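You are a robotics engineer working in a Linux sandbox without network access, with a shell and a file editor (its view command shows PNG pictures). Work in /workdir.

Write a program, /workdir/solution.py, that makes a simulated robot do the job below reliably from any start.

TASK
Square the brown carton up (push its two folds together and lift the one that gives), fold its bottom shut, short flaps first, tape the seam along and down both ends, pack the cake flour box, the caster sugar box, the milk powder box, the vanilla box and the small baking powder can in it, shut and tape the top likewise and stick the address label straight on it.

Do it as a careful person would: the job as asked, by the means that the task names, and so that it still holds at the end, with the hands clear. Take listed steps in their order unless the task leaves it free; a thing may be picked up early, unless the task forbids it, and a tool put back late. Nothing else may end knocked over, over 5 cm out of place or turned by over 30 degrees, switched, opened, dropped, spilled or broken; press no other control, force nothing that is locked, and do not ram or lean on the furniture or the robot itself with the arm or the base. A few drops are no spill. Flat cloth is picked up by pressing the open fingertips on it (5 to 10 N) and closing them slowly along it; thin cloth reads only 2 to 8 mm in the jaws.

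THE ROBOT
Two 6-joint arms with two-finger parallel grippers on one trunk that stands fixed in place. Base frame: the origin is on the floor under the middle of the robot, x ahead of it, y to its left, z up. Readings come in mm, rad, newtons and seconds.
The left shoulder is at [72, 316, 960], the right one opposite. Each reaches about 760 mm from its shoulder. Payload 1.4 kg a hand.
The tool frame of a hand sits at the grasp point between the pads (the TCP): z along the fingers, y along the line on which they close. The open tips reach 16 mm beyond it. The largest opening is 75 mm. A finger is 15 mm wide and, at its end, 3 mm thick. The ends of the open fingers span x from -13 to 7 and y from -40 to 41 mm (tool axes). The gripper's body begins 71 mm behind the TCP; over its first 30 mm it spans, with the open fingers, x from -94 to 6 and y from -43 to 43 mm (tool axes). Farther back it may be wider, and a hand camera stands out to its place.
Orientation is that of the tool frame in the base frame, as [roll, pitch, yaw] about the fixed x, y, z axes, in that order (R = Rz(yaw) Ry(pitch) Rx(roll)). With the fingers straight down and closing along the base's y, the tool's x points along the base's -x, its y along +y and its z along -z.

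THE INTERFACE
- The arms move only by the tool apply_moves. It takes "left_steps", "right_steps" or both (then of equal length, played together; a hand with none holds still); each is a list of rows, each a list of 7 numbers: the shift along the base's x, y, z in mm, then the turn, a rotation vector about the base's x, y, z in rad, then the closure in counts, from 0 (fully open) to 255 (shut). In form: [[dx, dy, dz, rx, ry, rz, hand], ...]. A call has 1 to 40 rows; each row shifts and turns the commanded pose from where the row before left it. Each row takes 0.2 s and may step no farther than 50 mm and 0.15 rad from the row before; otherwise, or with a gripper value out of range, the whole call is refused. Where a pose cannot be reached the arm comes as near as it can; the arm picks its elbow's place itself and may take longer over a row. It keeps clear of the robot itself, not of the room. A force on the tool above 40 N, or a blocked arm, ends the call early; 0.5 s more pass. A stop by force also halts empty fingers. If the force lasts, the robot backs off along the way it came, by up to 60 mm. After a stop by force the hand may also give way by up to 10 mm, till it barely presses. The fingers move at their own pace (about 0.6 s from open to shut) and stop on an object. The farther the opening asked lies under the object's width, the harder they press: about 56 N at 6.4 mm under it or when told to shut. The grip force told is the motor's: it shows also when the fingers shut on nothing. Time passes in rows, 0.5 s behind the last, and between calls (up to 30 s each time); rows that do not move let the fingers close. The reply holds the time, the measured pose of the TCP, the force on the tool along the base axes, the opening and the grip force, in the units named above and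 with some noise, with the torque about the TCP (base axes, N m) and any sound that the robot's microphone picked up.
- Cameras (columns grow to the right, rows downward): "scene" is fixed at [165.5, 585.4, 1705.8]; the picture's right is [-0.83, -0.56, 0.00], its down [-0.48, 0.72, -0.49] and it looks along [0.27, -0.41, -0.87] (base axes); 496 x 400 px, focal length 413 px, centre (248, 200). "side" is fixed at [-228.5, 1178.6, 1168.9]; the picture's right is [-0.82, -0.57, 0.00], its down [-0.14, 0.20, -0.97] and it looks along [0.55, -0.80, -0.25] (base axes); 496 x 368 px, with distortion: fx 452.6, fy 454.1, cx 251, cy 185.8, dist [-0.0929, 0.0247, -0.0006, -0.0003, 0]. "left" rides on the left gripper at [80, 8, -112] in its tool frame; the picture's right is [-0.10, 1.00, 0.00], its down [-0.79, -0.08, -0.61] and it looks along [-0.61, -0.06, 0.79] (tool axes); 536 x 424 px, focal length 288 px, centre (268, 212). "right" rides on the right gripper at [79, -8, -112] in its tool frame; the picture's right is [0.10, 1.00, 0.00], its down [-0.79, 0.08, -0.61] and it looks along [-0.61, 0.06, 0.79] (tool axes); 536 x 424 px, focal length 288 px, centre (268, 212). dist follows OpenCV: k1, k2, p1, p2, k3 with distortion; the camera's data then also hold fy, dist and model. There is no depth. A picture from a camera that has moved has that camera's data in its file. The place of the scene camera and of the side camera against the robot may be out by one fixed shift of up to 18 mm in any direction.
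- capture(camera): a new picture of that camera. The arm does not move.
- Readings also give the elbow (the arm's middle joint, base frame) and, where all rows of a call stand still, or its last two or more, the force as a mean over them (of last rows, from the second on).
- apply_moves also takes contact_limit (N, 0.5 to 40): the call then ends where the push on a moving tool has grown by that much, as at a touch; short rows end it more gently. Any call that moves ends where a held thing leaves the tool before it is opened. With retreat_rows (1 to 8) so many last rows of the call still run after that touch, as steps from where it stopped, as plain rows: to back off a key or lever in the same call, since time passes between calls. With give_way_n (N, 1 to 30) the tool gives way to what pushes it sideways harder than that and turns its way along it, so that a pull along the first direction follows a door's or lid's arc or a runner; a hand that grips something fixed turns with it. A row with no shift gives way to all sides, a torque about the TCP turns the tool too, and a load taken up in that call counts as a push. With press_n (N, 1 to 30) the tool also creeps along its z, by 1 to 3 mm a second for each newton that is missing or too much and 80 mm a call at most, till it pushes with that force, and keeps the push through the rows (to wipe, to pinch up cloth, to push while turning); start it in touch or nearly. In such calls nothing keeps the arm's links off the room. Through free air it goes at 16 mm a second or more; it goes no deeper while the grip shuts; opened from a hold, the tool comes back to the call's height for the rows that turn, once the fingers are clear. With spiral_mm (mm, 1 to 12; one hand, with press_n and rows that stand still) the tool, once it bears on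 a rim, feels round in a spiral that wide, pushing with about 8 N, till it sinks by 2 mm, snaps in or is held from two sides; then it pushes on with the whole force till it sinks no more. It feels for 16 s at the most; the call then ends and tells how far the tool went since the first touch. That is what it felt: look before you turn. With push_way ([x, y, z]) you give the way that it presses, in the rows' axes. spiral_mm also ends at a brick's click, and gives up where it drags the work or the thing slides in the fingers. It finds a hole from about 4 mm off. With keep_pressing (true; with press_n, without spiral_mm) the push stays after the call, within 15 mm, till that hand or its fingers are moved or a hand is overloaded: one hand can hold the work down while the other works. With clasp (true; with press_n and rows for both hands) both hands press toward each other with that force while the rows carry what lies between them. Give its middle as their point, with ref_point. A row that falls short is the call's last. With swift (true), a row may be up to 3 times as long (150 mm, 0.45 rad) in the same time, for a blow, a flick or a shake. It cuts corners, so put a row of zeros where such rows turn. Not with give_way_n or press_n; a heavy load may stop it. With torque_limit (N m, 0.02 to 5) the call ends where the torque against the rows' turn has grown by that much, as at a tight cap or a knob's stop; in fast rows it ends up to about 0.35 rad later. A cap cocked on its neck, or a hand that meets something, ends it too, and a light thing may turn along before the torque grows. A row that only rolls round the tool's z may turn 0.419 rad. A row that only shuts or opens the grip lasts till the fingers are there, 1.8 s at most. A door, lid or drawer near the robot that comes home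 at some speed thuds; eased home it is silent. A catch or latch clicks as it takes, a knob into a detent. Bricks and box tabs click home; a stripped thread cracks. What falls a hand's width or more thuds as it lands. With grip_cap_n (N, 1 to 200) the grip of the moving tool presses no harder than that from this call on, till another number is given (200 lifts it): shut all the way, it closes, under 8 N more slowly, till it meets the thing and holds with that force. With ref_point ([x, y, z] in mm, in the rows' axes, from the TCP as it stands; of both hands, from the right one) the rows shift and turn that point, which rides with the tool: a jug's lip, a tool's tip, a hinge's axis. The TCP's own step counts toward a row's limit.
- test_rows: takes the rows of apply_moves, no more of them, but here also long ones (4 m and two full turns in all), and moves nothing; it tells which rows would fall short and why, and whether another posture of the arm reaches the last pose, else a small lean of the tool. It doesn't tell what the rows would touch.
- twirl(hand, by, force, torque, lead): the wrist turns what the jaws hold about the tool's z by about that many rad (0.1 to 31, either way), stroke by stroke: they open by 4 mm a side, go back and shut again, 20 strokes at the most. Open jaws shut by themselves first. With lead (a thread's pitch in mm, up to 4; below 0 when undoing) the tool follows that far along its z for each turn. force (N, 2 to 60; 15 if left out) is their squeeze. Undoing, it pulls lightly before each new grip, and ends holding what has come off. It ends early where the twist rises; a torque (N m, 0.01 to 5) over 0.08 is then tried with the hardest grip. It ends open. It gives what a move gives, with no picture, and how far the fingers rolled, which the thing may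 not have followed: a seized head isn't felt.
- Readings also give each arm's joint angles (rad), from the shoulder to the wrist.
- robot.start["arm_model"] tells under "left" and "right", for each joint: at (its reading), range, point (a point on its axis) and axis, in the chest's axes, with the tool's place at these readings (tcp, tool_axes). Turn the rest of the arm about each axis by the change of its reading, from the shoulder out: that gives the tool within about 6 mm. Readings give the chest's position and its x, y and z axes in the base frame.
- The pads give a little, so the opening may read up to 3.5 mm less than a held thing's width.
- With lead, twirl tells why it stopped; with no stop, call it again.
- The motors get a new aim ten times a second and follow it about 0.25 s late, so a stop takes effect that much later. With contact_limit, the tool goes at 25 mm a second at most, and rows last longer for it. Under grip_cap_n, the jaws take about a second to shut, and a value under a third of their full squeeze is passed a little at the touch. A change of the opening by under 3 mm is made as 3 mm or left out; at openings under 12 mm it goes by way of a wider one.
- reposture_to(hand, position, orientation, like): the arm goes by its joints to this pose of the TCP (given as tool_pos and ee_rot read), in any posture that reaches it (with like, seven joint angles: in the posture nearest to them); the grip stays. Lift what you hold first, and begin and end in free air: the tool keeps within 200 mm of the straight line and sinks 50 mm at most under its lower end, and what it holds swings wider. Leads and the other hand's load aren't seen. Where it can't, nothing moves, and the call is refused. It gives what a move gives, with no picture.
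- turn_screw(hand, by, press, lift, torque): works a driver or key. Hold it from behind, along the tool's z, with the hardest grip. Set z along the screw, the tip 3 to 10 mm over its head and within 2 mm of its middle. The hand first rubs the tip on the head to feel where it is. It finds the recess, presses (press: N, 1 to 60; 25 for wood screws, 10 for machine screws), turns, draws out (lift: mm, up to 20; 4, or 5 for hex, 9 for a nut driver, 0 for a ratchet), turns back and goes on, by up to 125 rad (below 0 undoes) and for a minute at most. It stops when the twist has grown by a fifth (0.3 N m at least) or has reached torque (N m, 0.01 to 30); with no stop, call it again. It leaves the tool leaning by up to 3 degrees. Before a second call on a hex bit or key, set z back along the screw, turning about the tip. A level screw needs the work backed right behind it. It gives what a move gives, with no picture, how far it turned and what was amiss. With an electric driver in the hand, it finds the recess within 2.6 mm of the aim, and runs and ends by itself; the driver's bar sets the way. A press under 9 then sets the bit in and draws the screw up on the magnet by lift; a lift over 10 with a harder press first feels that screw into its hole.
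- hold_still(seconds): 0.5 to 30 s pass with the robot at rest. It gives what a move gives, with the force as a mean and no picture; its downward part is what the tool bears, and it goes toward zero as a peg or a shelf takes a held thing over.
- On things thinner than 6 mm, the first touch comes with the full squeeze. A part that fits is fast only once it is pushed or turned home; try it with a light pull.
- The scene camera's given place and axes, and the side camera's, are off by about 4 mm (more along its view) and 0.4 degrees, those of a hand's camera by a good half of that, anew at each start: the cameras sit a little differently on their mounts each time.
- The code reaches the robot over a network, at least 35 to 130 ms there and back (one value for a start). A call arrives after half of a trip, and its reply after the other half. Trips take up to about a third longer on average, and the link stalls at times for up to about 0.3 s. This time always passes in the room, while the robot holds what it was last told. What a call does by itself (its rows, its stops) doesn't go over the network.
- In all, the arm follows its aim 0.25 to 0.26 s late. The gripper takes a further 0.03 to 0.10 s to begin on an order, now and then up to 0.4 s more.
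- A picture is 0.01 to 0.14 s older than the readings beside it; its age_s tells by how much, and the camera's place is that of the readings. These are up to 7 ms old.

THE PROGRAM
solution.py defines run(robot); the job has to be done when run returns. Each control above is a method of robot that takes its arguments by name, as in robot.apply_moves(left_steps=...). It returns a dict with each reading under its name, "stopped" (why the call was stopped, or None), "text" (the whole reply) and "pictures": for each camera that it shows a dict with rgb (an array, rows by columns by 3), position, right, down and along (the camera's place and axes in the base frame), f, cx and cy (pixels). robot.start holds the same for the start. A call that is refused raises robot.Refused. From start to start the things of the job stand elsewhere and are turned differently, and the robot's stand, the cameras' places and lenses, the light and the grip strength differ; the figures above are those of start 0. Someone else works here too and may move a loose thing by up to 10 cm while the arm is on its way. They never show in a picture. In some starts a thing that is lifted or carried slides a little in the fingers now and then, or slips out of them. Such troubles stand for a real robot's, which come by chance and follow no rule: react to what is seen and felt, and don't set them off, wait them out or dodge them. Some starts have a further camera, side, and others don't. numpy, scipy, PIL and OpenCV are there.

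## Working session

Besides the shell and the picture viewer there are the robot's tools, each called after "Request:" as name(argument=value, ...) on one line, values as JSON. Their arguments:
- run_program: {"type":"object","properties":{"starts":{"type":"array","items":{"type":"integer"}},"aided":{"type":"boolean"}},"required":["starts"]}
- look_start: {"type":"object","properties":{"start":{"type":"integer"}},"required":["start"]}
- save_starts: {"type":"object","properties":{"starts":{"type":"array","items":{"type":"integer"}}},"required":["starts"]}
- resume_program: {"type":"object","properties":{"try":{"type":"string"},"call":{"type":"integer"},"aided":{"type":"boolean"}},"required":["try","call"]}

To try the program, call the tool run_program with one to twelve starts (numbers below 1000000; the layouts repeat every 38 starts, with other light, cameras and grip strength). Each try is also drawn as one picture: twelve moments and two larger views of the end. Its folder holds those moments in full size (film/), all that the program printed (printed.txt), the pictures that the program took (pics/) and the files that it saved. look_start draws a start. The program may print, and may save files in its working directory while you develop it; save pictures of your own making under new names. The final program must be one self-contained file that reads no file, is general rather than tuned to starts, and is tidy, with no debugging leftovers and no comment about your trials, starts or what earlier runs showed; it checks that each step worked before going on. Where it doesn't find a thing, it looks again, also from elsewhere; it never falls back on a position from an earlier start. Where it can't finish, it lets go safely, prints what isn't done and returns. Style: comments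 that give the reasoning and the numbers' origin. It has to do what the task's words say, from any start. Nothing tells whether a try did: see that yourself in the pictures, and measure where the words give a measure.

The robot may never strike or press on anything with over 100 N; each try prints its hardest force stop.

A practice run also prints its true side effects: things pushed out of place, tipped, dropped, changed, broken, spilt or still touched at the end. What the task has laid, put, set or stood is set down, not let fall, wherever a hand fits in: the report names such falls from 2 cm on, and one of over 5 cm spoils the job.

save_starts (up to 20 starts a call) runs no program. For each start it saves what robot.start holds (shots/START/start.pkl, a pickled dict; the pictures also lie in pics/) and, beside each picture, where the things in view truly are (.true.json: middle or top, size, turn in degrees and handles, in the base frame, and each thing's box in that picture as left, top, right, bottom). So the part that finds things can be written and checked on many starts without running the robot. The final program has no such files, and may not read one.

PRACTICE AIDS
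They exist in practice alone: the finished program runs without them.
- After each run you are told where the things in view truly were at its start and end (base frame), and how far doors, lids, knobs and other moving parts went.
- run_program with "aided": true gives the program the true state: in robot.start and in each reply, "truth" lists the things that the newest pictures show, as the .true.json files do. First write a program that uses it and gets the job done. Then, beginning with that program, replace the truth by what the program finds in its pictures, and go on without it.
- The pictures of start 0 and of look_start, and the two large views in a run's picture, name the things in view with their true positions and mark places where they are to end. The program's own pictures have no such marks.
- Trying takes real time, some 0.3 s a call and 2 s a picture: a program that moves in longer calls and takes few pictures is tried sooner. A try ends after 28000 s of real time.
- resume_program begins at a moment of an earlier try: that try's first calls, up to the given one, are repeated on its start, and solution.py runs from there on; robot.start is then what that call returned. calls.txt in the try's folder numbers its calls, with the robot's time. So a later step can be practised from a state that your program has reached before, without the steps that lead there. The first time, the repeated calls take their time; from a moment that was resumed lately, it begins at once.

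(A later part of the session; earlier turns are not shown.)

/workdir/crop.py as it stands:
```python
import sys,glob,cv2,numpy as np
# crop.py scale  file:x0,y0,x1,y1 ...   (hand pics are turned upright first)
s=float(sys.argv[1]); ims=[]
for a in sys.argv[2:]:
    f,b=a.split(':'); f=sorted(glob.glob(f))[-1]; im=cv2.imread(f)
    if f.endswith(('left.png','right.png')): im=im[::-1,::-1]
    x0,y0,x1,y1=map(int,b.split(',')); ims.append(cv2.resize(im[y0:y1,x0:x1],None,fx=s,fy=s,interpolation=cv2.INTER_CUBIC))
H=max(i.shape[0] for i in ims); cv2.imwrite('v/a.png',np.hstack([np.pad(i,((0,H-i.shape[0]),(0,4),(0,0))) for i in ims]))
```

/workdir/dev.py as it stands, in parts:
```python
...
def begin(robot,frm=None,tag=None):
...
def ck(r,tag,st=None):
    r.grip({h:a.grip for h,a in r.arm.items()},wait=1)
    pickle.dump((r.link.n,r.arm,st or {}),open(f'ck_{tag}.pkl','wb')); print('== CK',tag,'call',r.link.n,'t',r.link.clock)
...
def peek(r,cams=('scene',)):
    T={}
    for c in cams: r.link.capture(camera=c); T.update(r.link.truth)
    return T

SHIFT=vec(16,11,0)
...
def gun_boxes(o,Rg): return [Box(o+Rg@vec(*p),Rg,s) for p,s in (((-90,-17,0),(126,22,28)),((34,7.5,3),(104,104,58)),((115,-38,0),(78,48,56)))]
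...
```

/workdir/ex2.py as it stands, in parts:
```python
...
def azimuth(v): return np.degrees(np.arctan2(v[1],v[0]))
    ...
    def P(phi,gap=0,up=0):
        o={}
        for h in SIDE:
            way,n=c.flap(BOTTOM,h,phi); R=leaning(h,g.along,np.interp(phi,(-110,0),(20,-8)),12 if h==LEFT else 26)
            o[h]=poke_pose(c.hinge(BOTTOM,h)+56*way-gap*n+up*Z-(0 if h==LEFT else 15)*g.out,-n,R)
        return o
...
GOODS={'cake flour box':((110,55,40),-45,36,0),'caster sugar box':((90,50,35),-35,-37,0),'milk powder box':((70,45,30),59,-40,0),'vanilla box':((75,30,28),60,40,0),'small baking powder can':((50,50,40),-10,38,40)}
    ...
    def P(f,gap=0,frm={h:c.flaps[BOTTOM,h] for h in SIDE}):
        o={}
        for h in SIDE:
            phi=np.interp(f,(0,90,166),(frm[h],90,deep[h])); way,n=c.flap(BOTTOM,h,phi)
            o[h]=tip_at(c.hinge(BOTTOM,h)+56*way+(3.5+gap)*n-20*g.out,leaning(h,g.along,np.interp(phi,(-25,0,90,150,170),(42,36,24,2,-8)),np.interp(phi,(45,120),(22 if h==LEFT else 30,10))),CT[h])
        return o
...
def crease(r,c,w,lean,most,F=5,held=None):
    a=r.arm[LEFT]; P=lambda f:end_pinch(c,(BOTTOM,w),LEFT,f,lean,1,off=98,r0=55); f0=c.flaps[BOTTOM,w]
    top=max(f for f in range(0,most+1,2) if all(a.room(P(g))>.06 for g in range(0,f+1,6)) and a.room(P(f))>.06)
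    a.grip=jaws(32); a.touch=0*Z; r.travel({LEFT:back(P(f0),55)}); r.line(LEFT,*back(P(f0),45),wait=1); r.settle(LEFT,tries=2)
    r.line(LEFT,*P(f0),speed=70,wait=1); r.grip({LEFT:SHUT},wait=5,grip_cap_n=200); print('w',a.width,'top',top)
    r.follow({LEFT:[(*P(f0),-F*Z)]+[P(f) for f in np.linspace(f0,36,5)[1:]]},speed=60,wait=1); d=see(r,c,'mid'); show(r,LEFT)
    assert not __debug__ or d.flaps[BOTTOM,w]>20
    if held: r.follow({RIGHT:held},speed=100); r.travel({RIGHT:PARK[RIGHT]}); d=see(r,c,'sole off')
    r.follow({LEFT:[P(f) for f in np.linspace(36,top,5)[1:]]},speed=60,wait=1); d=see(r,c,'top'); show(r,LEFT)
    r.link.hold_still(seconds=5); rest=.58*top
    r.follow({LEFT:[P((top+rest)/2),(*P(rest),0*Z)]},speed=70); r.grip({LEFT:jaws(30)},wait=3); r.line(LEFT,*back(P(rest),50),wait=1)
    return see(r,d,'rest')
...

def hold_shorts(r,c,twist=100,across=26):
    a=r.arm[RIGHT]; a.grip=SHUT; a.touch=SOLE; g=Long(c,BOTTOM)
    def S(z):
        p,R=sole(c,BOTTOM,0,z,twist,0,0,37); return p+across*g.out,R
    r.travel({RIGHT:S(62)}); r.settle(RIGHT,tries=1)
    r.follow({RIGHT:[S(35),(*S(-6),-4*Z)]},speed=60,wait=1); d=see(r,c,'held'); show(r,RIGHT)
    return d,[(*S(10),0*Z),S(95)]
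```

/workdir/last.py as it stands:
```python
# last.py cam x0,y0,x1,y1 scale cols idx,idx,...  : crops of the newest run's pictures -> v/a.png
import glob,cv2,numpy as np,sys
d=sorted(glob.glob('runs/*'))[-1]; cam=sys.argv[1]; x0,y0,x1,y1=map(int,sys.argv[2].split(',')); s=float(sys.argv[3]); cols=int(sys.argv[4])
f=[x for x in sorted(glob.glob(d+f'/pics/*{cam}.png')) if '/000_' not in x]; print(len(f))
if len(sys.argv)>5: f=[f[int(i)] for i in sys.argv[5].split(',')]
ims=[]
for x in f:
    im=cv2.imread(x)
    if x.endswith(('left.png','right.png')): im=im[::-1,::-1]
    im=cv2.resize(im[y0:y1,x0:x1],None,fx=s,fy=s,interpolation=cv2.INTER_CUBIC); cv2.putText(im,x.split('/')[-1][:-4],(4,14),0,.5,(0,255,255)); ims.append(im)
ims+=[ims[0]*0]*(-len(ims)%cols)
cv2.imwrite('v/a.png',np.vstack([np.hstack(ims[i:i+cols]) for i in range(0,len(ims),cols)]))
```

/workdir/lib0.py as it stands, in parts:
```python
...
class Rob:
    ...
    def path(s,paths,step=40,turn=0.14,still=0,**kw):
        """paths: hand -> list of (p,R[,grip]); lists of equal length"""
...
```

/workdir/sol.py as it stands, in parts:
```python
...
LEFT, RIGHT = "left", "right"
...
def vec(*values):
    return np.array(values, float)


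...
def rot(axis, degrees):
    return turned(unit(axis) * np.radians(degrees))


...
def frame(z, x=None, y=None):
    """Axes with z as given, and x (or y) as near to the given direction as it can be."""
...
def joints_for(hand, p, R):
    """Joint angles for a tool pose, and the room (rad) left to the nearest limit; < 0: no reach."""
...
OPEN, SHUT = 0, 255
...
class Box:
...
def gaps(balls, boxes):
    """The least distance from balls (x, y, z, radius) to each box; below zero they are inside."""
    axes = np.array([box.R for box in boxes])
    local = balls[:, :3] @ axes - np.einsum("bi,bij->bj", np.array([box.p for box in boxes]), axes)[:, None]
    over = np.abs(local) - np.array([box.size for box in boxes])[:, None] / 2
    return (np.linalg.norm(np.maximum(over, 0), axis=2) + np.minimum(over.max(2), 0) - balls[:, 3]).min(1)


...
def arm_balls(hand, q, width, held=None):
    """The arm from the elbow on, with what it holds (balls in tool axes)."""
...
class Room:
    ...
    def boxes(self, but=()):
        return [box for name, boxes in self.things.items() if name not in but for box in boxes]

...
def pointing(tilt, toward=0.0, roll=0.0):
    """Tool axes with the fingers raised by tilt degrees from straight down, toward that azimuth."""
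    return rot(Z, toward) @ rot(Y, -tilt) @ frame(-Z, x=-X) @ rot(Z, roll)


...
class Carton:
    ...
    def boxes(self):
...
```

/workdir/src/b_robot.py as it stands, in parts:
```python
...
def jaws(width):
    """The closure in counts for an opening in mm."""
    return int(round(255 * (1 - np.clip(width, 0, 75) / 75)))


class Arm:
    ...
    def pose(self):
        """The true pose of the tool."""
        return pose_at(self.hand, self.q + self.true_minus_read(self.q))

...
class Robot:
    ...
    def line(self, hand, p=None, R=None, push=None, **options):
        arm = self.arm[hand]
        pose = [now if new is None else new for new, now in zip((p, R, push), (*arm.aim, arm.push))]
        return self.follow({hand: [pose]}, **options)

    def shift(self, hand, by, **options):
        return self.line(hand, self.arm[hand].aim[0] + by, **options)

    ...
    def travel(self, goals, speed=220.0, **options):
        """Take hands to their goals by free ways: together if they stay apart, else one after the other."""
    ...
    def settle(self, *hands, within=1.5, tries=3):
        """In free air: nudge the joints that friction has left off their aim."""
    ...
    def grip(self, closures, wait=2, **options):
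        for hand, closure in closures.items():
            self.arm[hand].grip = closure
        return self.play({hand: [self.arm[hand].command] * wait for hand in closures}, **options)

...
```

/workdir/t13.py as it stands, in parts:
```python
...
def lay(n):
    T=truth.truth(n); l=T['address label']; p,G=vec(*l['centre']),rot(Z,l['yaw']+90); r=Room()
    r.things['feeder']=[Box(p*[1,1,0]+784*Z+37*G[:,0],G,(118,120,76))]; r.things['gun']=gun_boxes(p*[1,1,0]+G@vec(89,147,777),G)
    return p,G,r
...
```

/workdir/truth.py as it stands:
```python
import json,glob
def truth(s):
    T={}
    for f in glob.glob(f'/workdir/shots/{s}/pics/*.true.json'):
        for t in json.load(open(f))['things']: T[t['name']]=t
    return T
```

```bash
cd /workdir && sed -i 's/def hold_shorts(r,c,twist=100,across=26)/def hold_shorts(r,c,twist=88,across=31)/; s/p,R=sole(c,BOTTOM,0,z,twist,0,0,37); return/p,R=sole(c,BOTTOM,0,z,twist,0,10,37); return/; s/np.linspace(f0,36,5)/np.linspace(f0,34,5)/; s/np.linspace(36,top,5)/np.linspace(34,top,5)/' ex2.py && python3 -O mock.py 1 | head -30| cut -c1-200
```

```text
MOCK OK calls 96 robot s 259 cpu 8.9
   near hold_shorts 200 {'r|carton': -13}
held
 r p=[465.5  73.6 860.8] err=[-0.1 -0.  -0.1] rot=[-0.  0.  0.] F=[ 2.9 -0.8  1.1] w=0.0
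w 0.0 top 74
   near crease 157 {'l|carton': -2}
mid
 l p=[382.8  90.8 889.5] err=[ 0.  0. -0.] rot=[0. 0. 0.] F=[ 2.8 -0.8 -2.5] w=0.0
sole off
   near crease 160 {'l|carton': 4}
top
 l p=[405.   97.1 859.7] err=[ 0. -0. -0.] rot=[0. 0. 0.] F=[ 2.8 -0.8 -2.5] w=0.0
   ! 472 hold_still 
rest
w 0.0 top 54
   near crease 157 {'l|carton': -2}
mid
 l p=[468.9 121.8 889.6] err=[0. 0. 0.] rot=[ 0. -0.  0.] F=[ 2.8 -0.8 -2.5] w=0.0
   near crease 160 {'l|carton': 4}
top
 l p=[455.2 118.  876.7] err=[0. 0. 0.] rot=[ 0. -0.  0.] F=[ 2.8 -0.8 -2.5] w=0.0
   ! 473 hold_still 
rest
== CK long call 473 t 0.0
   near line 327 {'l|carton': 1}
touch
   near line 327 {'l|carton': -2}
z47
 l p=[482.8  98.  914.2] err=[0. 0. 0.] rot=[-0. -0.  0.] F=[ 2.8 -0.8 -2.5] w=0.0
   near line 327 {'l|carton': -2}
```

Request:
resume_program(try="063_start36", call=471, aided=true)

```text
start 36: the program ran to its end; ended at 1149 s after 185 calls; force stops 0; side effects: none; picture: runs/064_start36/film.png
truly, at the start (base frame, mm): brown carton middle [423.0, 95.0, 742.0], turned -88.0 degrees; cake flour box middle [457.0, 333.0, 764.0], turned -170.0 degrees; brown carton inside top [379.0, 94.0, 818.0], turned -88.0 degrees; caster sugar box middle [442.0, 417.0, 761.0], turned -170.0 degrees; milk powder box middle [472.0, 500.0, 759.0], turned -170.0 degrees; vanilla box middle [455.0, 566.0, 758.0], turned -170.0 degrees; small baking powder can middle [365.0, 514.0, 764.0], turned -170.0 degrees; address label middle [393.0, -417.0, 823.0], turned -88.0 degrees; brown carton back bottom flap middle [338.0, -57.0, 751.0], turned to 0.0 degrees (shut 90.0, open 0.0); brown carton front bottom flap middle [334.0, 92.0, 742.0], turned to 0.0 degrees (shut 90.0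, open 0.0); brown carton left bottom flap middle [337.0, 128.0, 748.0], turned to 0.0 degrees (shut 90.0, open 0.0); brown carton back wall middle [427.0, -55.0, 751.0], turned to 178.0 degrees (shut 90.0, open 0.0); brown carton left wall middle [422.0, 130.0, 748.0], turned to 2.0 degrees (shut 90.0, open 0.0); brown carton back top flap middle [516.0, -53.0, 751.0], turned to 0.0 degrees (shut 90.0, open 0.0); brown carton front top flap middle [512.0, 97.0, 742.0], turned to 0.0 degrees (shut 90.0, open 0.0); brown carton left top flap middle [507.0, 132.0, 748.0], turned to 0.0 degrees (shut 90.0, open 0.0)
truly, at the end (base frame, mm): brown carton middle [379.0, 88.0, 792.0], turned 32.0 degrees; cake flour box middle [393.0, -38.0, 767.0], turned 31.0 degrees; brown carton inside top [419.0, 22.0, 748.0], turned 32.0 degrees; caster sugar box middle [367.0, 27.0, 765.0], turned 30.0 degrees; milk powder box middle [468.0, 83.0, 762.0], turned 30.0 degrees; vanilla box middle [487.0, 16.0, 761.0], turned 28.0 degrees; small baking powder can middle [420.0, -18.0, 807.0], turned 31.0 degrees; address label middle [393.0, -417.0, 823.0], turned -88.0 degrees; brown carton right top flap middle [483.0, 61.0, 839.0], turned to 90.0 degrees (shut 90.0, open 0.0); brown carton left wall middle [324.0, -36.0, 792.0], turned to 89.4 degrees (shut 90.0, open 0.0); brown carton left top flap middle [357.0, -16.0, 839.0], turned to 90.0 degrees (shut 90.0, open 0.0); brown carton back wall middle [460.0, -43.0, 792.0], turned to 90.6 degrees (shut 90.0, open 0.0); brown carton right wall middle [515.0, 81.0, 792.0], turned to 89.4 degrees (shut 90.0, open 0.0); brown carton back top flap middle [440.0, -10.0, 843.0], turned to 90.3 degrees (shut 90.0, open 0.0); brown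 carton front top flap middle [399.0, 55.0, 843.0], turned to 90.3 degrees (shut 90.0, open 0.0); brown carton left bottom flap middle [357.0, -16.0, 745.0], turned to 89.7 degrees (shut 90.0, open 0.0)
truly, parts that move: brown carton back bottom flap turns from 90 (shut) to 0 (open) degrees: 0 at the start, 0 to 90.2 on the way, 90 at the end; brown carton front bottom flap turns from 90 (shut) to 0 (open) degrees: 0 at the start, 0 to 90.2 on the way, 90 at the end; brown carton left bottom flap turns from 90 (shut) to 0 (open) degrees: 0 at the start, 0 to 89.8 on the way, 89.7 at the end; brown carton back wall turns from 90 (shut) to 0 (open) degrees: 178 at the start, 90.6 to 178 on the way, 90.6 at the end; brown carton left wall turns from 90 (shut) to 0 (open) degrees: 2 at the start, 2 to 89.4 on the way, 89.4 at the end; brown carton back top flap turns from 90 (shut) to 0 (open) degrees: 0 at the start, -19 to 90.3 on the way, 90.3 at the end; brown carton front top flap turns from 90 (shut) to 0 (open) degrees: 0 at the start, -24.9 to 90.3 on the way, 90.3 at the end; brown carton left top flap turns from 90 (shut) to 0 (open) degrees: 0 at the start, -24.9 to 98.7 on the way, 90 at the end
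```

```bash
cd /workdir && cat $(ls -d runs/*|tail -1)/log.txt | sed 's/tf=90 tl=90 tb=90 tr=90//; s/tb=90 tr=90 tf=90 tl=90//' | cut -c1-190; python3 last.py scene 70,110,310,300 1.5 4 0,1,3,5,10,15,21,24,26,27,37,39
```

```text
held #475 p [452.4  12.  792.4] az 106 el 0 pitch -90 skew 92.5  bf=-11 bl=91 bb=-8 br=89 res 0.7/7
 r p=[461.8  73.1 855.9] err=[-3.8 -0.6 -5. ] rot=[-0.8  2.8 -1.2] F=[0.  0.5 4.6] w=0.0
w 2.7 top 74
mid #483 p [452.8  11.8 792.4] az 106 el 0 pitch -90 skew 92.5  bf=32 bl=94 bb=-8 br=91 res 0.5/7
 l p=[384.4  91.1 890.9] err=[1.5 0.4 1.4] rot=[-0.1 -1.5 -0.8] F=[-4.5  0.5  6. ] w=2.7
sole off #486 p [452.8  11.8 792.4] az 106 el 0 pitch -90 skew 92.5  bf=32 bl=81 bb=-8 br=88 res 0.5/7
top #488 p [453.8  12.2 792.4] az 106 el 0 pitch -90 skew 92.5  bf=72 bl=88 bb=-8 br=89 res 0.5/7
 l p=[408.1  97.8 859.6] err=[ 3.   0.7 -0.3] rot=[-0.2 -1.1 -0.6] F=[-2.3  1.3  5.2] w=2.7
rest #493 p [453.8  13.3 792.4] az 106 el 0 pitch -90 skew 92.5  bf=40 bl=83 bb=-8 br=89 res 0.6/6
w 2.7 top 54
mid #501 p [453.1  14.  792.4] az 108 el 0 pitch -90 skew 90.6  bf=37 bl=86 bb=32 br=86 res 0.6/7
 l p=[468.8 122.7 887. ] err=[-0.3 -0.6 -2.6] rot=[-0.5  1.9  0.7] F=[ 0.  -0.1  8.2] w=2.7
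top #503 p [452.   13.8 792.4] az 108 el 0 pitch -90 skew 90.6  bf=37 bl=88 bb=54 br=87 res 0.5/7
 l p=[454.8 118.1 873.7] err=[-0.7 -1.2 -3. ] rot=[-0.2  1.   0.2] F=[1.  0.1 6.6] w=2.7
rest #508 p [452.9  14.1 792.4] az 107 el 0 pitch -90 skew 90.6  bf=37 bl=85 bb=29 br=87 res 0.5/6
== CK long call 509 t 880.6
touch #513 p [453.   14.  792.3] az 107 el 0 pitch -90 skew 90.6  bf=37 bl=85 bb=29 br=86 res 0.5/6
z51 #515 p [453.   14.1 792.4] az 107 el 0 pitch -90 skew 90.6  bf=38 bl=86 bb=40 br=86 res 0.5/7
 l p=[475.1 105.8 913.4] err=[-6.2  5.  -5. ] rot=[ 4.4  0.8 -0.6] F=[-1.6 -1.9 10. ] w=0.0
z36 #517 p [456.1  17.5 792.4] az 105 el 0 pitch -90 skew 90.6  bf=49 bl=88 bb=53 br=87 res 0.7/7
 l p=[471.2 105.6 900.7] err=[-10.1   4.8  -1.7] rot=[ 5.7  1.1 -0.9] F=[-4.  -1.8 16.6] w=0.0
z18 #519 p [456.5  17.7 792.4] az 105 el 0 pitch -90 skew 90.6  bf=78 bl=89 bb=78 br=89 res 0.6/7
 l p=[468.3 105.9 869. ] err=[-13.    5.2 -15.4] rot=[ 5.5  2.6 -1.2] F=[-0.6 -1.6 10.2] w=0.0
z0 #521 p [456.5  17.7 792.4] az 105 el 0 pitch -90 skew 90.6  bf=82 bl=89 bb=84 br=89 res 0.6/7
 l p=[469.9 106.3 863.1] err=[-11.3   5.5  -3.3] rot=[ 5.1  2.2 -1.1] F=[-2.7 -1.  18.1] w=0.0
rest #524 p [456.5  17.7 792.3] az 105 el 0 pitch -90 skew 90.6  bf=47 bl=87 bb=49 br=87 res 0.6/6
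== CK flat call 525 t 907.3
gripped r p=[ 439.7 -219.   772.1] err=[2.1 1.6 1.1] rot=[ 0.2 -0.3  0.2] F=[ 0.4 -0.1  3. ] w=21.9
hold [ 41.8 -14.3  -4.7]
gripped hold [ 66.5 -16.6  -4.7] [-0.4 -0.1 -0.7] tilt 0 0.1
lifted r p=[ 436.3 -221.4  837.8] err=[-1.3 -0.8 -3.2] rot=[-0.1  0.7  0.3] F=[-0.1 -0.5 -6.4] w=21.9
lifted hold [ 65.  -17.1  -1.9] [-0.4  0.  -1.6] tilt 1 1.0
on #540 p [456.5  17.7 792.4] az 105 el 0 pitch -90 skew 90.6  bf=47 bl=87 bb=49 br=87 res 0.6/4
 l p=[434.1 101.8 900.6] err=[ 0.3 -1.4  1.1] rot=[-0.5  0.7  0.6] F=[ 1.1 -0.8  1.6] w=75.1
72 #542 p [456.   18.  792.3] az 105 el 0 pitch -90 skew 90.6  bf=70 bl=89 bb=73 br=89 res 0.5/5
 l p=[433.2 103.6 877.8] err=[-0.7  0.3 -2.5] rot=[-0.3  1.3  0.6] F=[ 1.2 -2.1  8.8] w=47.5
shut #544 p [456.   18.4 792.4] az 105 el 0 pitch -90 skew 90.6  bf=90 bl=90 bb=90 br=87 res 0.5/5
 l p=[430.2 103.3 858.6] err=[-3.7  0.1 -4.8] rot=[-0.3  2.1  0.6] F=[ 0.9 -0.3 18.6] w=39.7
   ! 548 apply_moves heard: rip
wall #549 roller [-123.9   -1.5  -50.6] true [-126.5    5.9  -39.6] axis [ 1.2 -1. ] psi -38 slip [ 56.2 -16.3   1.2] [-1.7  0. ] F [-7.7  2.7 -5.9]
   ! 550 apply_moves heard: rip
up #551 roller [-86.5 -10.8   9. ] true [-77.9 -10.2  19.8] axis [-4.7 -1.7] psi -43 slip [64.7 -9.1 -1.6] [-0.4  0.6] F [-0.4  0.2 -6.7]
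over #554 p [456.   18.4 792.4] az 105 el 0 pitch -90 skew 90.6  bf=90 bl=90 bb=90 br=87 res 0.5/6
touch #556 roller [-100.7   -0.2    9.1] true [-96.9   6.9  16.9] axis [-0.1 -2.4] psi 4 slip [ 58.1 -16.4  -2. ] [-2.9 -0.5] F [-1.3  0.5 -1.9]
top #558 roller [-100.2   -1.1    8.8] true [-98.6   3.7  13.5] axis [-0.1 -1.7] psi 5 slip [ 60.8 -17.5  -2.8] [-2.3 -0.9] F [-0.6  0.3 -1.3]
   ! 559 apply_moves heard: rip
s-60 #560 roller [-52.1  -3.3   8.8] true [-48.1   0.4  14.2] axis [-1.4 -1.5] psi 9 slip [ 60.1 -16.9  -4.1] [-2.4 -0.4] F [-2.5 -3.1 -0.2]
   ! 561 apply_moves heard: rip
s-15 #562 roller [-11.1  -0.2   9.5] true [-8.5  3.6 14.8] axis [-1.4 -2. ] psi 10 slip [ 60.2 -17.5  -4.2] [-2.5 -0.7] F [-3.4 -3.1  0.2]
left off #565 p [456.   18.3 792.2] az 105 el 0 pitch -90 skew 90.6  bf=90 bl=90 bb=90 br=90 res 0.4/4
   ! 566 apply_moves heard: rip, rip
s105 #567 roller [116.8 -15.6 -12.4] true [121.2 -17.4 -12.7] axis [-2.7  0.9] psi 11 slip [ 65.  -13.5  -8.9] [-2.1 -1.2] F [-1.6 -1.6 -3.7]
taped #569 p [456.6  16.1 792.2] az 106 el 0 pitch -90 skew 90.6  bf=90 bl=90 bb=90 br=90 res 0.5/4
over board r p=[ 402.6 -220.5  787.6] err=[-0.3 -0.1 -1.4] rot=[-0.1  0.1  0.1] F=[ 1.8  1.8 -4.4] w=21.9
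down r p=[ 409.4 -221.1  778.2] err=[ 6.5 -0.6  5.1] rot=[-0.5 -1.6 -0.3] F=[-0.6  0.6 -0.1] w=21.9
gun [ 466. -261.  777.] -46.0 meant [ 460. -256.  777.] -45.0
== CK strip1 call 580 t 988.0
turned 113 #585 p [457.   48.4 792.4] az -157 el 0 pitch -90 skew 90.6  bf=90 bl=90 bb=90 br=90 res 0.6/7
turned 16 #589 p [459.4  40.7 792.4] az -151 el 0 pitch -90 skew 90.6  bf=90 bl=90 bb=90 br=90 res 0.6/7
turned 86 #593 p [443.   26.3 792.4] az -82 el -0 pitch -90 skew 90.6  bf=90 bl=90 bb=90 br=90 res 0.6/6
turned 17 #597 p [437.   20.  792.4] az -77 el -0 pitch -90 skew 90.6  bf=90 bl=90 bb=90 br=90 res 0.6/6
turned 12 #601 p [415.5  13.5 792.4] az -65 el 0 pitch -90 skew 90.6  bf=90 bl=90 bb=90 br=90 res 0.6/6
== CK yawed call 602 t 1054.0
gripped r p=[ 423.6 -242.1  769.6] err=[-1.   0.5 -1.4] rot=[ 0.1 -0.3 -0.1] F=[-1.8  0.8  2.2] w=21.9
hold [ 43.1 -17.5  -7.2]
gripped hold [ 43.8 -18.2  -7.2] [-0.3 -0.1 -0.6] tilt 0 0.1
lifted r p=[ 425.1 -242.3  837.6] err=[ 0.5  0.3 -3.4] rot=[ 0.   0.4 -0.1] F=[-0.2  0.1 -6.7] w=21.9
lifted hold [ 42.5 -17.2  -4.7] [-0.3 -0.2 -0.6] tilt 1 0.7
pressing l p=[370.7  94.  858.2] err=[-7.9  0.1 -5.4] rot=[ 0.1  1.6 -1. ] F=[ 0.4  0.2 20.6] w=56.4
   ! 618 apply_moves right hand out of reach, approached as far as the arm can: row 1 (row 1: joint 4 at its end (1 is at the shoulder); short by 6.0 mm and 0.052 rad)
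   ! 619 apply_moves heard: rip
wall #620 roller [-121.3   -5.6  -50.2] true [-126.6   -1.8  -43.4] axis [-0.1  0.3] psi -37 slip [ 34.  -18.2  -3.7] [-1.2 -0.3] F [-9.2  2.1 -6.7]
   ! 621 apply_moves heard: rip
up #622 roller [-69.3 -19.9  13. ] true [-65.8 -21.6  19.9] axis [-9.3 -0.2] psi -42 slip [ 40.7 -12.   -4.9] [0.3 0.2] F [ 1.7  1.6 -5.9]
over #625 p [415.3  13.5 792.4] az 115 el 0 pitch -90 skew 90.6  bb=90 br=90 bf=90 bl=90 res 0.5/5
touch #627 roller [-97.3  -2.2  15.4] true [-92.3   3.6  21.8] axis [-0.6 -2.6] psi 4 slip [ 36.3 -13.7  -5.7] [-3.  -0.2] F [-0.2  0.  -1.2]
top #629 roller [-98.   -7.5  10.5] true [-95.9  -5.1  14. ] axis [-0.4 -0.1] psi 5 slip [ 38.6 -14.5  -6.5] [-1.9 -1. ] F [ 1.1 -0.4 -2.9]
   ! 630 apply_moves heard: rip
s-60 #631 roller [-51.2  -3.3  10.6] true [-51.   -1.5  13.8] axis [-1.3  0.1] psi 9 slip [ 39.4 -17.3  -7.7] [-2.1 -0.7] F [-1.9 -3.1 -1. ]
   ! 632 apply_moves heard: rip
s-15 #633 roller [-9.  -2.  11.5] true [-8.4 -1.7 13.5] axis [-1.2  0.3] psi 10 slip [ 40.5 -17.1  -8.5] [-1.8 -0.6] F [-1.5 -3.3 -0.1]
left off #636 p [415.3  13.4 792.2] az 115 el -0 pitch -90 skew 90.6  bb=90 br=90 bf=90 bl=90 res 0.6/4
   ! 637 apply_moves heard: rip
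s12 #638 roller [18.7 -1.  11.9] true [18.3  0.2 13.4] axis [-1.2 -0.3] psi 10 slip [ 41.  -17.3  -8.6] [-2.3 -0.9] F [-2.9 -3.8 -1. ]
   ! 639 apply_moves heard: snap
taped #640 p [415.3  13.4 792.3] az 115 el -0 pitch -90 skew 90.6  bb=90 br=90 bf=90 bl=90 res 0.5/5
over board r p=[ 416.1 -238.4  784.6] err=[-1.9 -0.8 -1.5] rot=[-0.1  0.4  0.4] F=[-2.1 -0.5 -5.4] w=21.9
down r p=[ 419.2 -238.   774. ] err=[ 1.2 -0.4  3.9] rot=[ 0.1 -0.6 -1.7] F=[ 0.3  0.  -1.3] w=21.9
gun [ 462. -261.  777.] -47.0 meant [ 460. -256.  777.] -45.0
== CK strip2 call 651 t 1130.2
turned 104 #655 p [403.5  11.5 792.3] az -149 el 0 pitch -90 skew 90.6  bb=90 br=90 bf=90 bl=90 res 0.5/5
== CK turned call 656 t 1148.6
49
```

View /workdir/v/a.png

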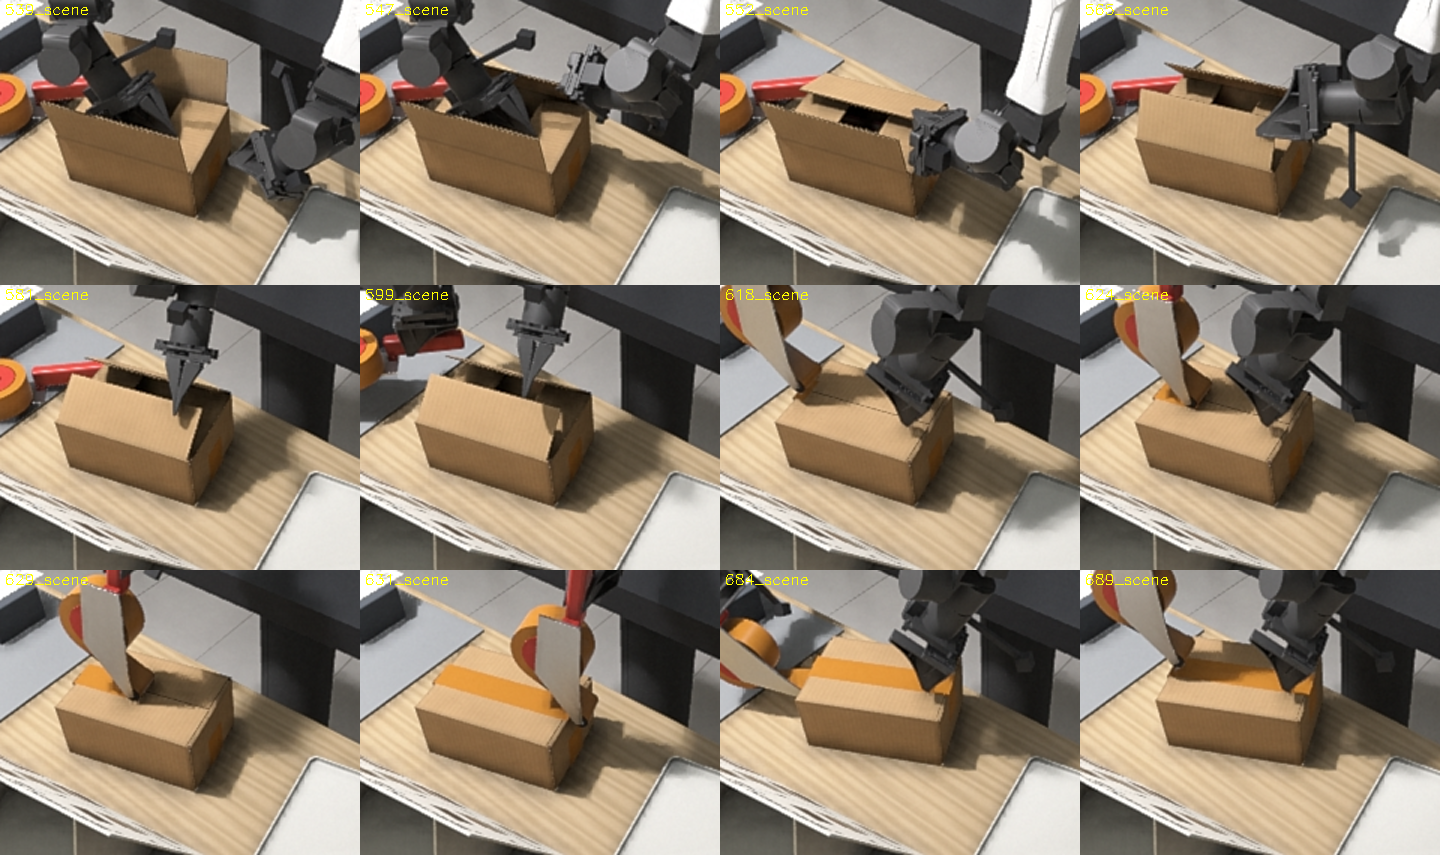

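```bash
cd /workdir; cat t13.py; python3 -c "
import truth;T=truth.truth(36);print(T['address label']); print([k for k in T])"; ls runs/008_start36/pics | head -30; python3 crop.py 3 runs/064_start36/pics/$(ls runs/064_start36/pics | grep scene.png | tail -1):0,60,300,300
```

```text
from ex2 import *
def lay(n):
    T=truth.truth(n); l=T['address label']; p,G=vec(*l['centre']),rot(Z,l['yaw']+90); r=Room()
    r.things['feeder']=[Box(p*[1,1,0]+784*Z+37*G[:,0],G,(118,120,76))]; r.things['gun']=gun_boxes(p*[1,1,0]+G@vec(89,147,777),G)
    return p,G,r
def pinch(p,G,az,pitch,sx,depth=16):
    R=G@rot(Y,pitch)@rot(Z,az)@frame(X,y=sx*Z)
    # tip centre goes to a spot inside the overhang
    spot=p+G@vec(-57+14,0,6)
    return spot-R@vec(-3,0,16),R
if __name__=='__main__':
  for n in range(38):
    p,G,r=lay(n); out=''
    for sx in (1,-1):
      for pitch in (20,30,45,60):
        out+=' '
        for az in range(-60,61,15):
            P=pinch(p,G,az,pitch,sx); ok='+'
            for back_ in (0,35):
                q,room=joints_for(RIGHT,P[0]-back_*P[1][:,2],P[1])
                if room<.06: ok='.'; break
                g=gaps(arm_balls(RIGHT,q,20),r.boxes())
                if g.min()<4: ok='tbpfggg'[g.argmin()]
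            out+=ok
    print(n,p[:2],round(azimuth(G[:,0])),out)
{'name': 'address label', 'centre': [393.0, -417.0, 823.0], 'size': [76.0, 114.0, 0.0], 'yaw': -88.0, 'tilt': 0, 'foot_top_z': [822.0, 824.0]}
['brown carton', 'cake flour box', 'brown carton inside', 'caster sugar box', 'milk powder box', 'vanilla box', 'small baking powder can', 'address label', 'brown carton back bottom flap', 'brown carton front bottom flap', 'brown carton left bottom flap', 'brown carton back wall', 'brown carton left wall', 'brown carton back top flap', 'brown carton front top flap', 'brown carton left top flap']
000_left.json
000_left.png
000_right.json
000_right.png
000_scene.json
000_scene.png
000_side.json
000_side.png
002_scene.json
002_scene.png
004_left.json
004_left.png
007_left.json
007_left.png
009_left.json
009_left.png
012_left.json
012_left.png
014_left.json
014_left.png
017_left.json
017_left.png
020_left.json
020_left.png
023_left.json
023_left.png
025_left.json
025_left.png
027_left.json
027_left.png
```

View /workdir/v/a.png

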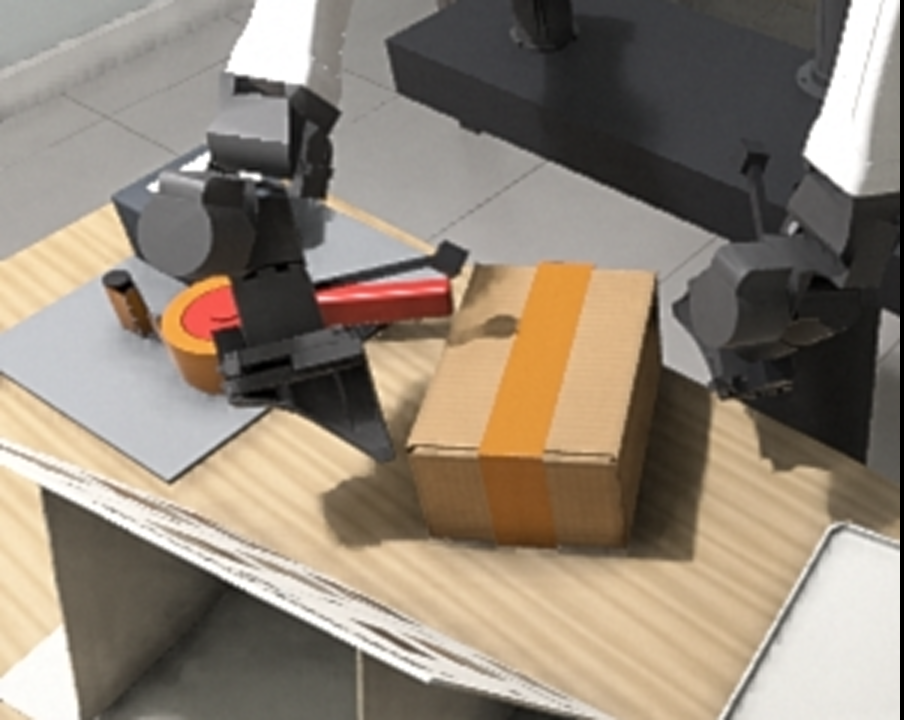

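```bash
cd /workdir && cat > t16.py <<'EOF'
from t13 import *
for n in range(38):
    p,G,r=lay(n); out=''
    for sx in (1,-1):
      out+=' |'
      for az in range(-105,76,15):
        best='  .'
        for pitch in range(0,61,5):
            R=G@rot(Z,az)@rot(Y,pitch)@frame(X,y=sx*Z); way=G@rot(Z,az)@X
            spot=p+G@vec(-57+15,0,0)-way*(max(0,abs(az)-45)/45*24); P=spot-R@vec(-3,0,16),R; ok=True
            for back_ in (0,35):
                q,room=joints_for(RIGHT,P[0]-back_*way,P[1])
                if room<.08 or gaps(arm_balls(RIGHT,q,24),r.boxes()).min()<3: ok=False;break
            if ok: best='%3d'%pitch; break
        out+=best
    print('%2d'%n,p[:2],'%3d'%round(azimuth(G[:,0])),out)
EOF
python3 t16.py
```

```text
 0 [ 480. -429.]   9  |  .  .  .  . 25 30 25 15  5 10 20 45  . |  .  . 50 25 20 25 30 25  .  .  .  .  .
 1 [ 306. -392.]  -2  |  .  .  .  .  .  .  .  .  . 35 35 25 50 |  .  . 50 35 50 60  .  .  .  .  .  . 25
 2 [ 344. -559.]  10  |  .  . 45 40 25 30 10 10 15 35 50  .  . |  .  . 50 40 40  .  .  .  .  .  .  .  .
 3 [ 433. -430.]   3  |  .  .  .  . 40 40 30 20 10 10 15 30 50 |  .  . 50 25 20 35 45  .  .  .  .  .  .
 4 [ 410. -506.]   0  |  .  .  .  . 40 30 20 15  5 10 25 45  . |  .  . 50 25 25 35 35  .  .  .  .  .  .
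 5 [ 391. -378.]   0  |  .  .  .  .  . 55 50 45 35 35 30 25 50 |  .  . 50 25 30 45 55 55  .  .  .  .  .
 6 [ 384. -468.]   0  |  .  .  .  . 50 45 35 30 35 10 20 35 50 |  .  . 50 30 35 45 50  .  .  .  .  .  .
 7 [ 344. -357.]  -1  |  . 15  .  .  .  . 60 55 45 35 35 35 50 |  .  . 50 35 35 50 60  .  .  .  .  . 20
 8 [ 406. -424.]  -6  |  .  .  .  .  . 50 45 35 30 30 10 25 50 |  .  . 50 25 20 35 45 50  .  .  .  .  .
 9 [ 453. -401.]  11  |  .  .  .  . 40 35 25 15 10 10 15 40 55 |  .  . 50 25 25 35 40  .  .  .  .  .  .
10 [ 482. -496.]   4  |  .  .  . 20 25 25 20 10  5 10 25 60  . |  .  . 50 25 20 25 25 20  .  .  .  .  .
11 [ 355. -388.]  -1  |  . 10  .  .  . 60 55 45 35 35 35 25 50 |  .  . 50 35 35 50 60 60  .  .  .  .  .
12 [ 398. -553.]   5  |  .  .  . 35 30 20 15  5 10 20 45  .  . |  .  . 50 25 30 30 20  .  .  .  .  .  .
13 [ 410. -441.]   3  |  .  .  .  . 45 45 35 20 30 10 15 35 50 |  .  . 50 25 30 45 45  .  .  .  .  .  .
14 [ 403. -424.]  12  |  .  .  .  . 50 45 20 30 30 10 25 40 55 |  .  . 50 30 40 50 45  .  .  .  .  .  .
15 [ 375. -378.]   2  |  . 10  .  .  . 55 55 40 35 35 30 25 50 |  .  . 50 35 35 50 55 55  .  .  .  .  .
16 [ 379. -398.]  -2  |  .  .  .  .  . 55 55 40 35 35 30 25 50 |  .  . 50 30 35 45 55 55  .  .  .  .  .
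17 [ 431. -364.]   3  |  .  .  .  .  . 45 45 35 15 10 10 25 50 |  .  . 50 25 15 30 45 45  .  .  .  .  .
18 [ 320. -459.]   0  |  .  .  .  . 60 55 55 35 35 10 20 35 50 |  .  . 50 35 55 60 60  .  .  .  .  .  .
19 [ 459. -466.]  15  |  .  .  . 30 30 25 15 10 10 15 40 60  . |  .  . 50 25 25 30 25  .  .  .  .  .  .
20 [ 320. -359.]   0  |  . 10  .  .  .  .  . 60 55 55 35 30 50 |  .  . 50 35 35 55  .  .  .  .  .  .  .
21 [ 469. -452.]  -1  |  .  .  .  . 25 30 25 20 10  5 10 30 55 |  .  . 50 25 20 25 30 25  .  .  .  .  .
22 [ 290. -458.]   1  |  .  .  .  .  .  . 60 35 35 15 25 35 50 |  .  . 50 50 60  .  .  .  .  .  .  .  .
23 [ 437. -339.]   3  |  .  .  .  .  . 45 45 40 20 10 10 25 50 |  .  . 50 25 15 20 40 45  .  .  .  .  .
24 [ 373. -492.]  -7  |  .  .  .  . 50 45 40 30 35 10 15 35 50 |  .  . 50 30 35 45 50  .  .  .  .  .  .
25 [ 416. -470.]  11  |  .  .  . 40 40 25 20 20 10 15 30 50  . |  .  . 50 25 35 40  .  .  .  .  .  .  .
26 [ 453. -433.]  -8  |  .  .  .  .  . 35 35 25 15 10 10 25 50 |  .  . 50 25 15 20 30 35  .  .  .  .  .
27 [ 361. -337.]  -5  |  .  . 10  .  .  . 60 60 50 35 35 35 50 |  .  . 50 35 35 35 50 60 60  .  .  . 15
28 [ 370. -409.]   0  |  . 10  .  .  . 55 50 35 35 35 10 25 50 |  .  . 50 35 35 50 55 60  .  .  .  .  .
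29 [ 345. -355.]  -7  |  . 20 10  .  .  .  . 60 50 35 35 35 50 |  .  . 50 35 35 35 55 60 60  .  .  .  .
30 [ 455. -553.]   5  |  .  . 15 25 25 20 15  5 10 15 45  .  . |  .  . 50 25 25 25 20  .  .  .  .  .  .
31 [ 357. -489.]   6  |  .  .  . 50 50 40 35 35 10 15 30 45 60 |  .  . 50 35 50 50  .  .  .  .  .  .  .
32 [ 399. -419.]  -5  |  .  .  .  .  . 50 50 35 30 30 10 25 50 |  .  . 50 25 30 40 50 50  .  .  .  .  .
33 [ 380. -373.]  10  |  .  .  .  . 55 55 50 35 35 35 15 30 50 |  .  . 50 35 40 55 55  .  .  .  .  .  .
34 [ 442. -359.]   2  |  .  .  .  .  . 45 45 35 20 10 10 25 50 |  .  . 50 25 15 25 40 45  .  .  .  .  .
35 [ 370. -504.]   9  |  .  .  . 50 45 25 30 10 10 20 35 55  . |  .  . 50 35 45 45  .  .  .  .  .  .  .
36 [ 393. -417.]   2  |  .  .  .  . 50 50 45 30 35 30 15 30 50 |  .  . 50 30 30 45 50  .  .  .  .  .  .
37 [ 470. -385.]   4  |  .  .  .  . 25 35 30 20 15  5 10 25 50 |  .  . 50 25 15 25 35 35  .  .  .  .  .
```

```bash
cd /workdir && python3 - <<'EOF'
import cv2,glob,numpy as np
fs=[f for f in sorted(glob.glob('runs/008_start36/pics/*right.png'))]
print(len(fs))
ims=[cv2.resize(cv2.imread(f)[:300],None,fx=.6,fy=.6) for f in fs[:20]]
for f,im in zip(fs,ims): cv2.putText(im,f[-13:-4],(4,14),0,.5,(0,255,255))
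ims+=[ims[0]*0]*(-len(ims)%5)
cv2.imwrite('v/a.png',np.vstack([np.hstack(ims[i:i+5]) for i in range(0,len(ims),5)]))
EOF
```

```text
46
```

View /workdir/v/a.png

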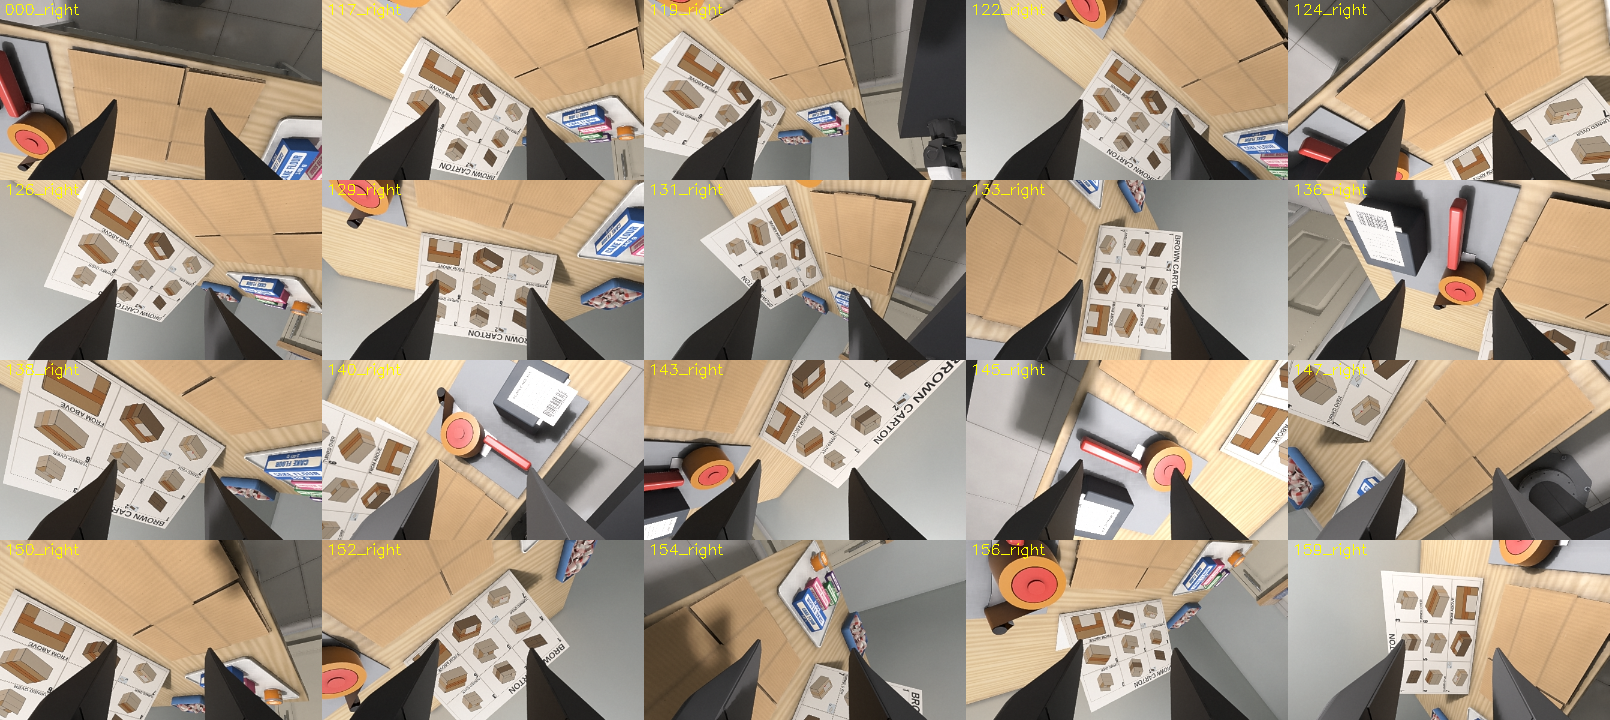

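```bash
cd /workdir && python3 - <<'EOF'
import cv2,numpy as np
a=cv2.imread('runs/008_start36/pics/138_right.png')[:300][::-1,::-1]; b=cv2.imread('runs/008_start36/pics/136_right.png')[:300][::-1,::-1]
cv2.imwrite('v/a.png',np.hstack([cv2.resize(a[100:300,250:536],None,fx=3,fy=3,interpolation=2),cv2.resize(b[100:300,310:536],None,fx=3,fy=3,interpolation=2)]))
EOF
```

```text
(no output)
```

View /workdir/v/a.png

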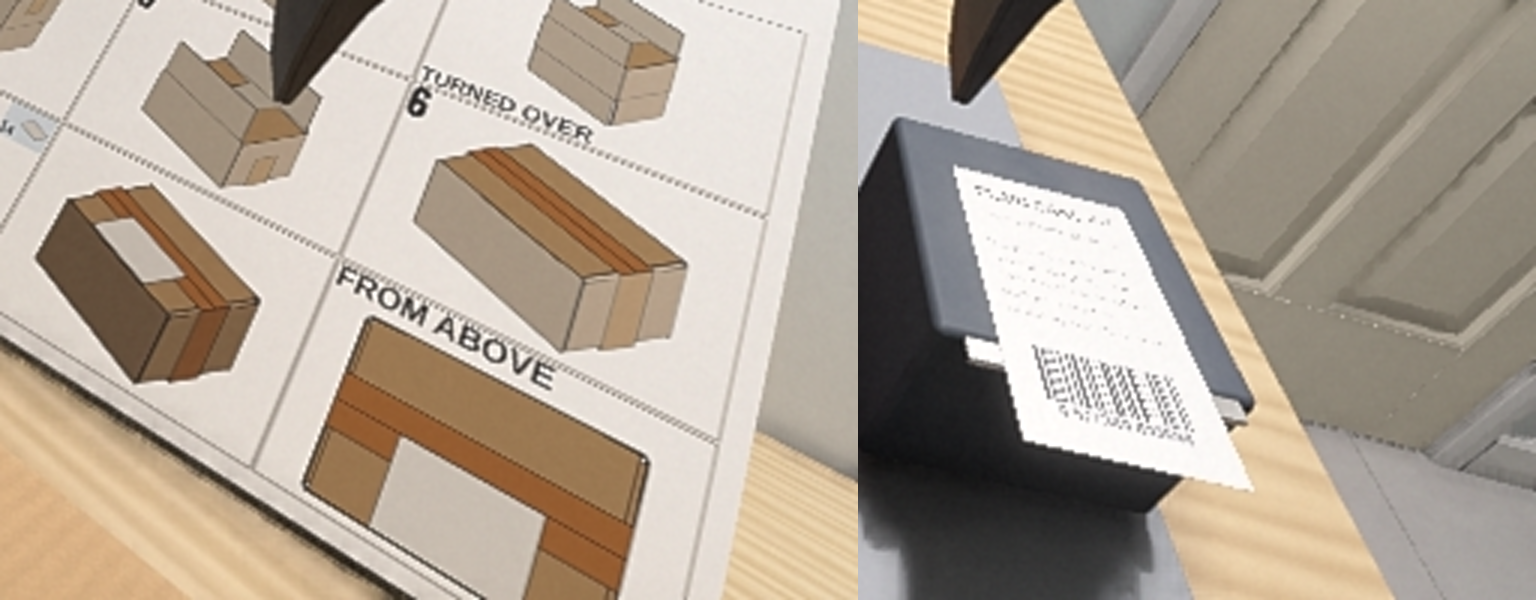

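```bash
cd /workdir && cat >> ex2.py <<'EOF'
def tell_label(r,tag,cams=('scene','right')):
    t=peek(r,cams).get('address label',{}); p,R=r.arm[RIGHT].pose()
    print(tag,f'#{r.link.n}',t.get('centre'),t.get('size'),t.get('yaw'),t.get('tilt'),t.get('foot_top_z'),'in hand',R.T@(vec(*t['centre'])-SHIFT-p) if t else None,'w',r.arm[RIGHT].width)
def take_label(r,az=30,pitch=30,depth=20):
    l=truth.truth(36)['address label']; p,G=vec(*l['centre'])-SHIFT,rot(Z,l['yaw']+90); a=r.arm[RIGHT]
    R=G@rot(Z,az)@rot(Y,pitch)@frame(X,y=Z); way=G@rot(Z,az)@X; P=p+G@vec(-57+depth,0,1)-R@vec(-3,0,16)
    r.room.things['feeder']=[Box(p*[1,1,0]+784*Z+37*G[:,0],G,(118,120,76)),Box(p,G,(114,76,2))]
    a.grip=jaws(36); r.travel({RIGHT:(P-42*way,R),LEFT:(vec(300,60,1000),pointing(50,-60))}); r.settle(RIGHT,tries=2); tell_label(r,'before',('scene','left','right'))
    r.line(RIGHT,P,speed=40,wait=1); tell_label(r,'in',('scene','left','right'))
    r.grip({RIGHT:SHUT},wait=5); tell_label(r,'shut',('scene','left','right'))
    r.shift(RIGHT,12*Z-10*way,speed=30,wait=1); tell_label(r,'up12',('scene','left','right'))
    r.shift(RIGHT,40*Z-20*way,speed=40,wait=1); tell_label(r,'up52',('scene','left','right'))
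    r.shift(RIGHT,60*Z,speed=60,wait=2); tell_label(r,'up112',('scene','left','right'))
    return G
EOF
cat > solution.py <<'EOF'
import sys; sys.path.insert(0,'/workdir')
from ex2 import *
def run(robot):
    r,st=begin(robot,'064','turned'); c=st['c']; G=st['G']; r.room.things['gun']=gun_boxes(*G)
    for n in GOODS: r.room.things.pop(n)
    take_label(r); ck(r,'label',st)
EOF
python3 -O mock.py 1 | head -30| cut -c1-200
```

```text
MOCK OK calls 7 robot s 16 cpu 0.6
   near travel 348 {'r|feeder': 10}
before #659 [393.0, -417.0, 823.0] [76.0, 114.0, 0.0] -88.0 0 [822.0, 824.0] in hand [-21.7  36.2  80.6] w 35.88235294117647
   near line 327 {'r|robot': 11, 'r|feeder': 2}
in #662 [393.0, -417.0, 823.0] [76.0, 114.0, 0.0] -88.0 0 [822.0, 824.0] in hand [-21.7  15.2  44.2] w 35.88235294117647
shut #665 [393.0, -417.0, 823.0] [76.0, 114.0, 0.0] -88.0 0 [822.0, 824.0] in hand [-21.7  15.2  44.2] w 0.0
   near line 327 {'r|feeder': 9}
up12 #668 [393.0, -417.0, 823.0] [76.0, 114.0, 0.0] -88.0 0 [822.0, 824.0] in hand [-21.7   9.8  58.9] w 0.0
up52 #671 [393.0, -417.0, 823.0] [76.0, 114.0, 0.0] -88.0 0 [822.0, 824.0] in hand [-21.7 -14.8  96.2] w 0.0
up112 #674 [393.0, -417.0, 823.0] [76.0, 114.0, 0.0] -88.0 0 [822.0, 824.0] in hand [-21.8 -66.8 126.2] w 0.0
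== CK label call 674 t 0.0
```

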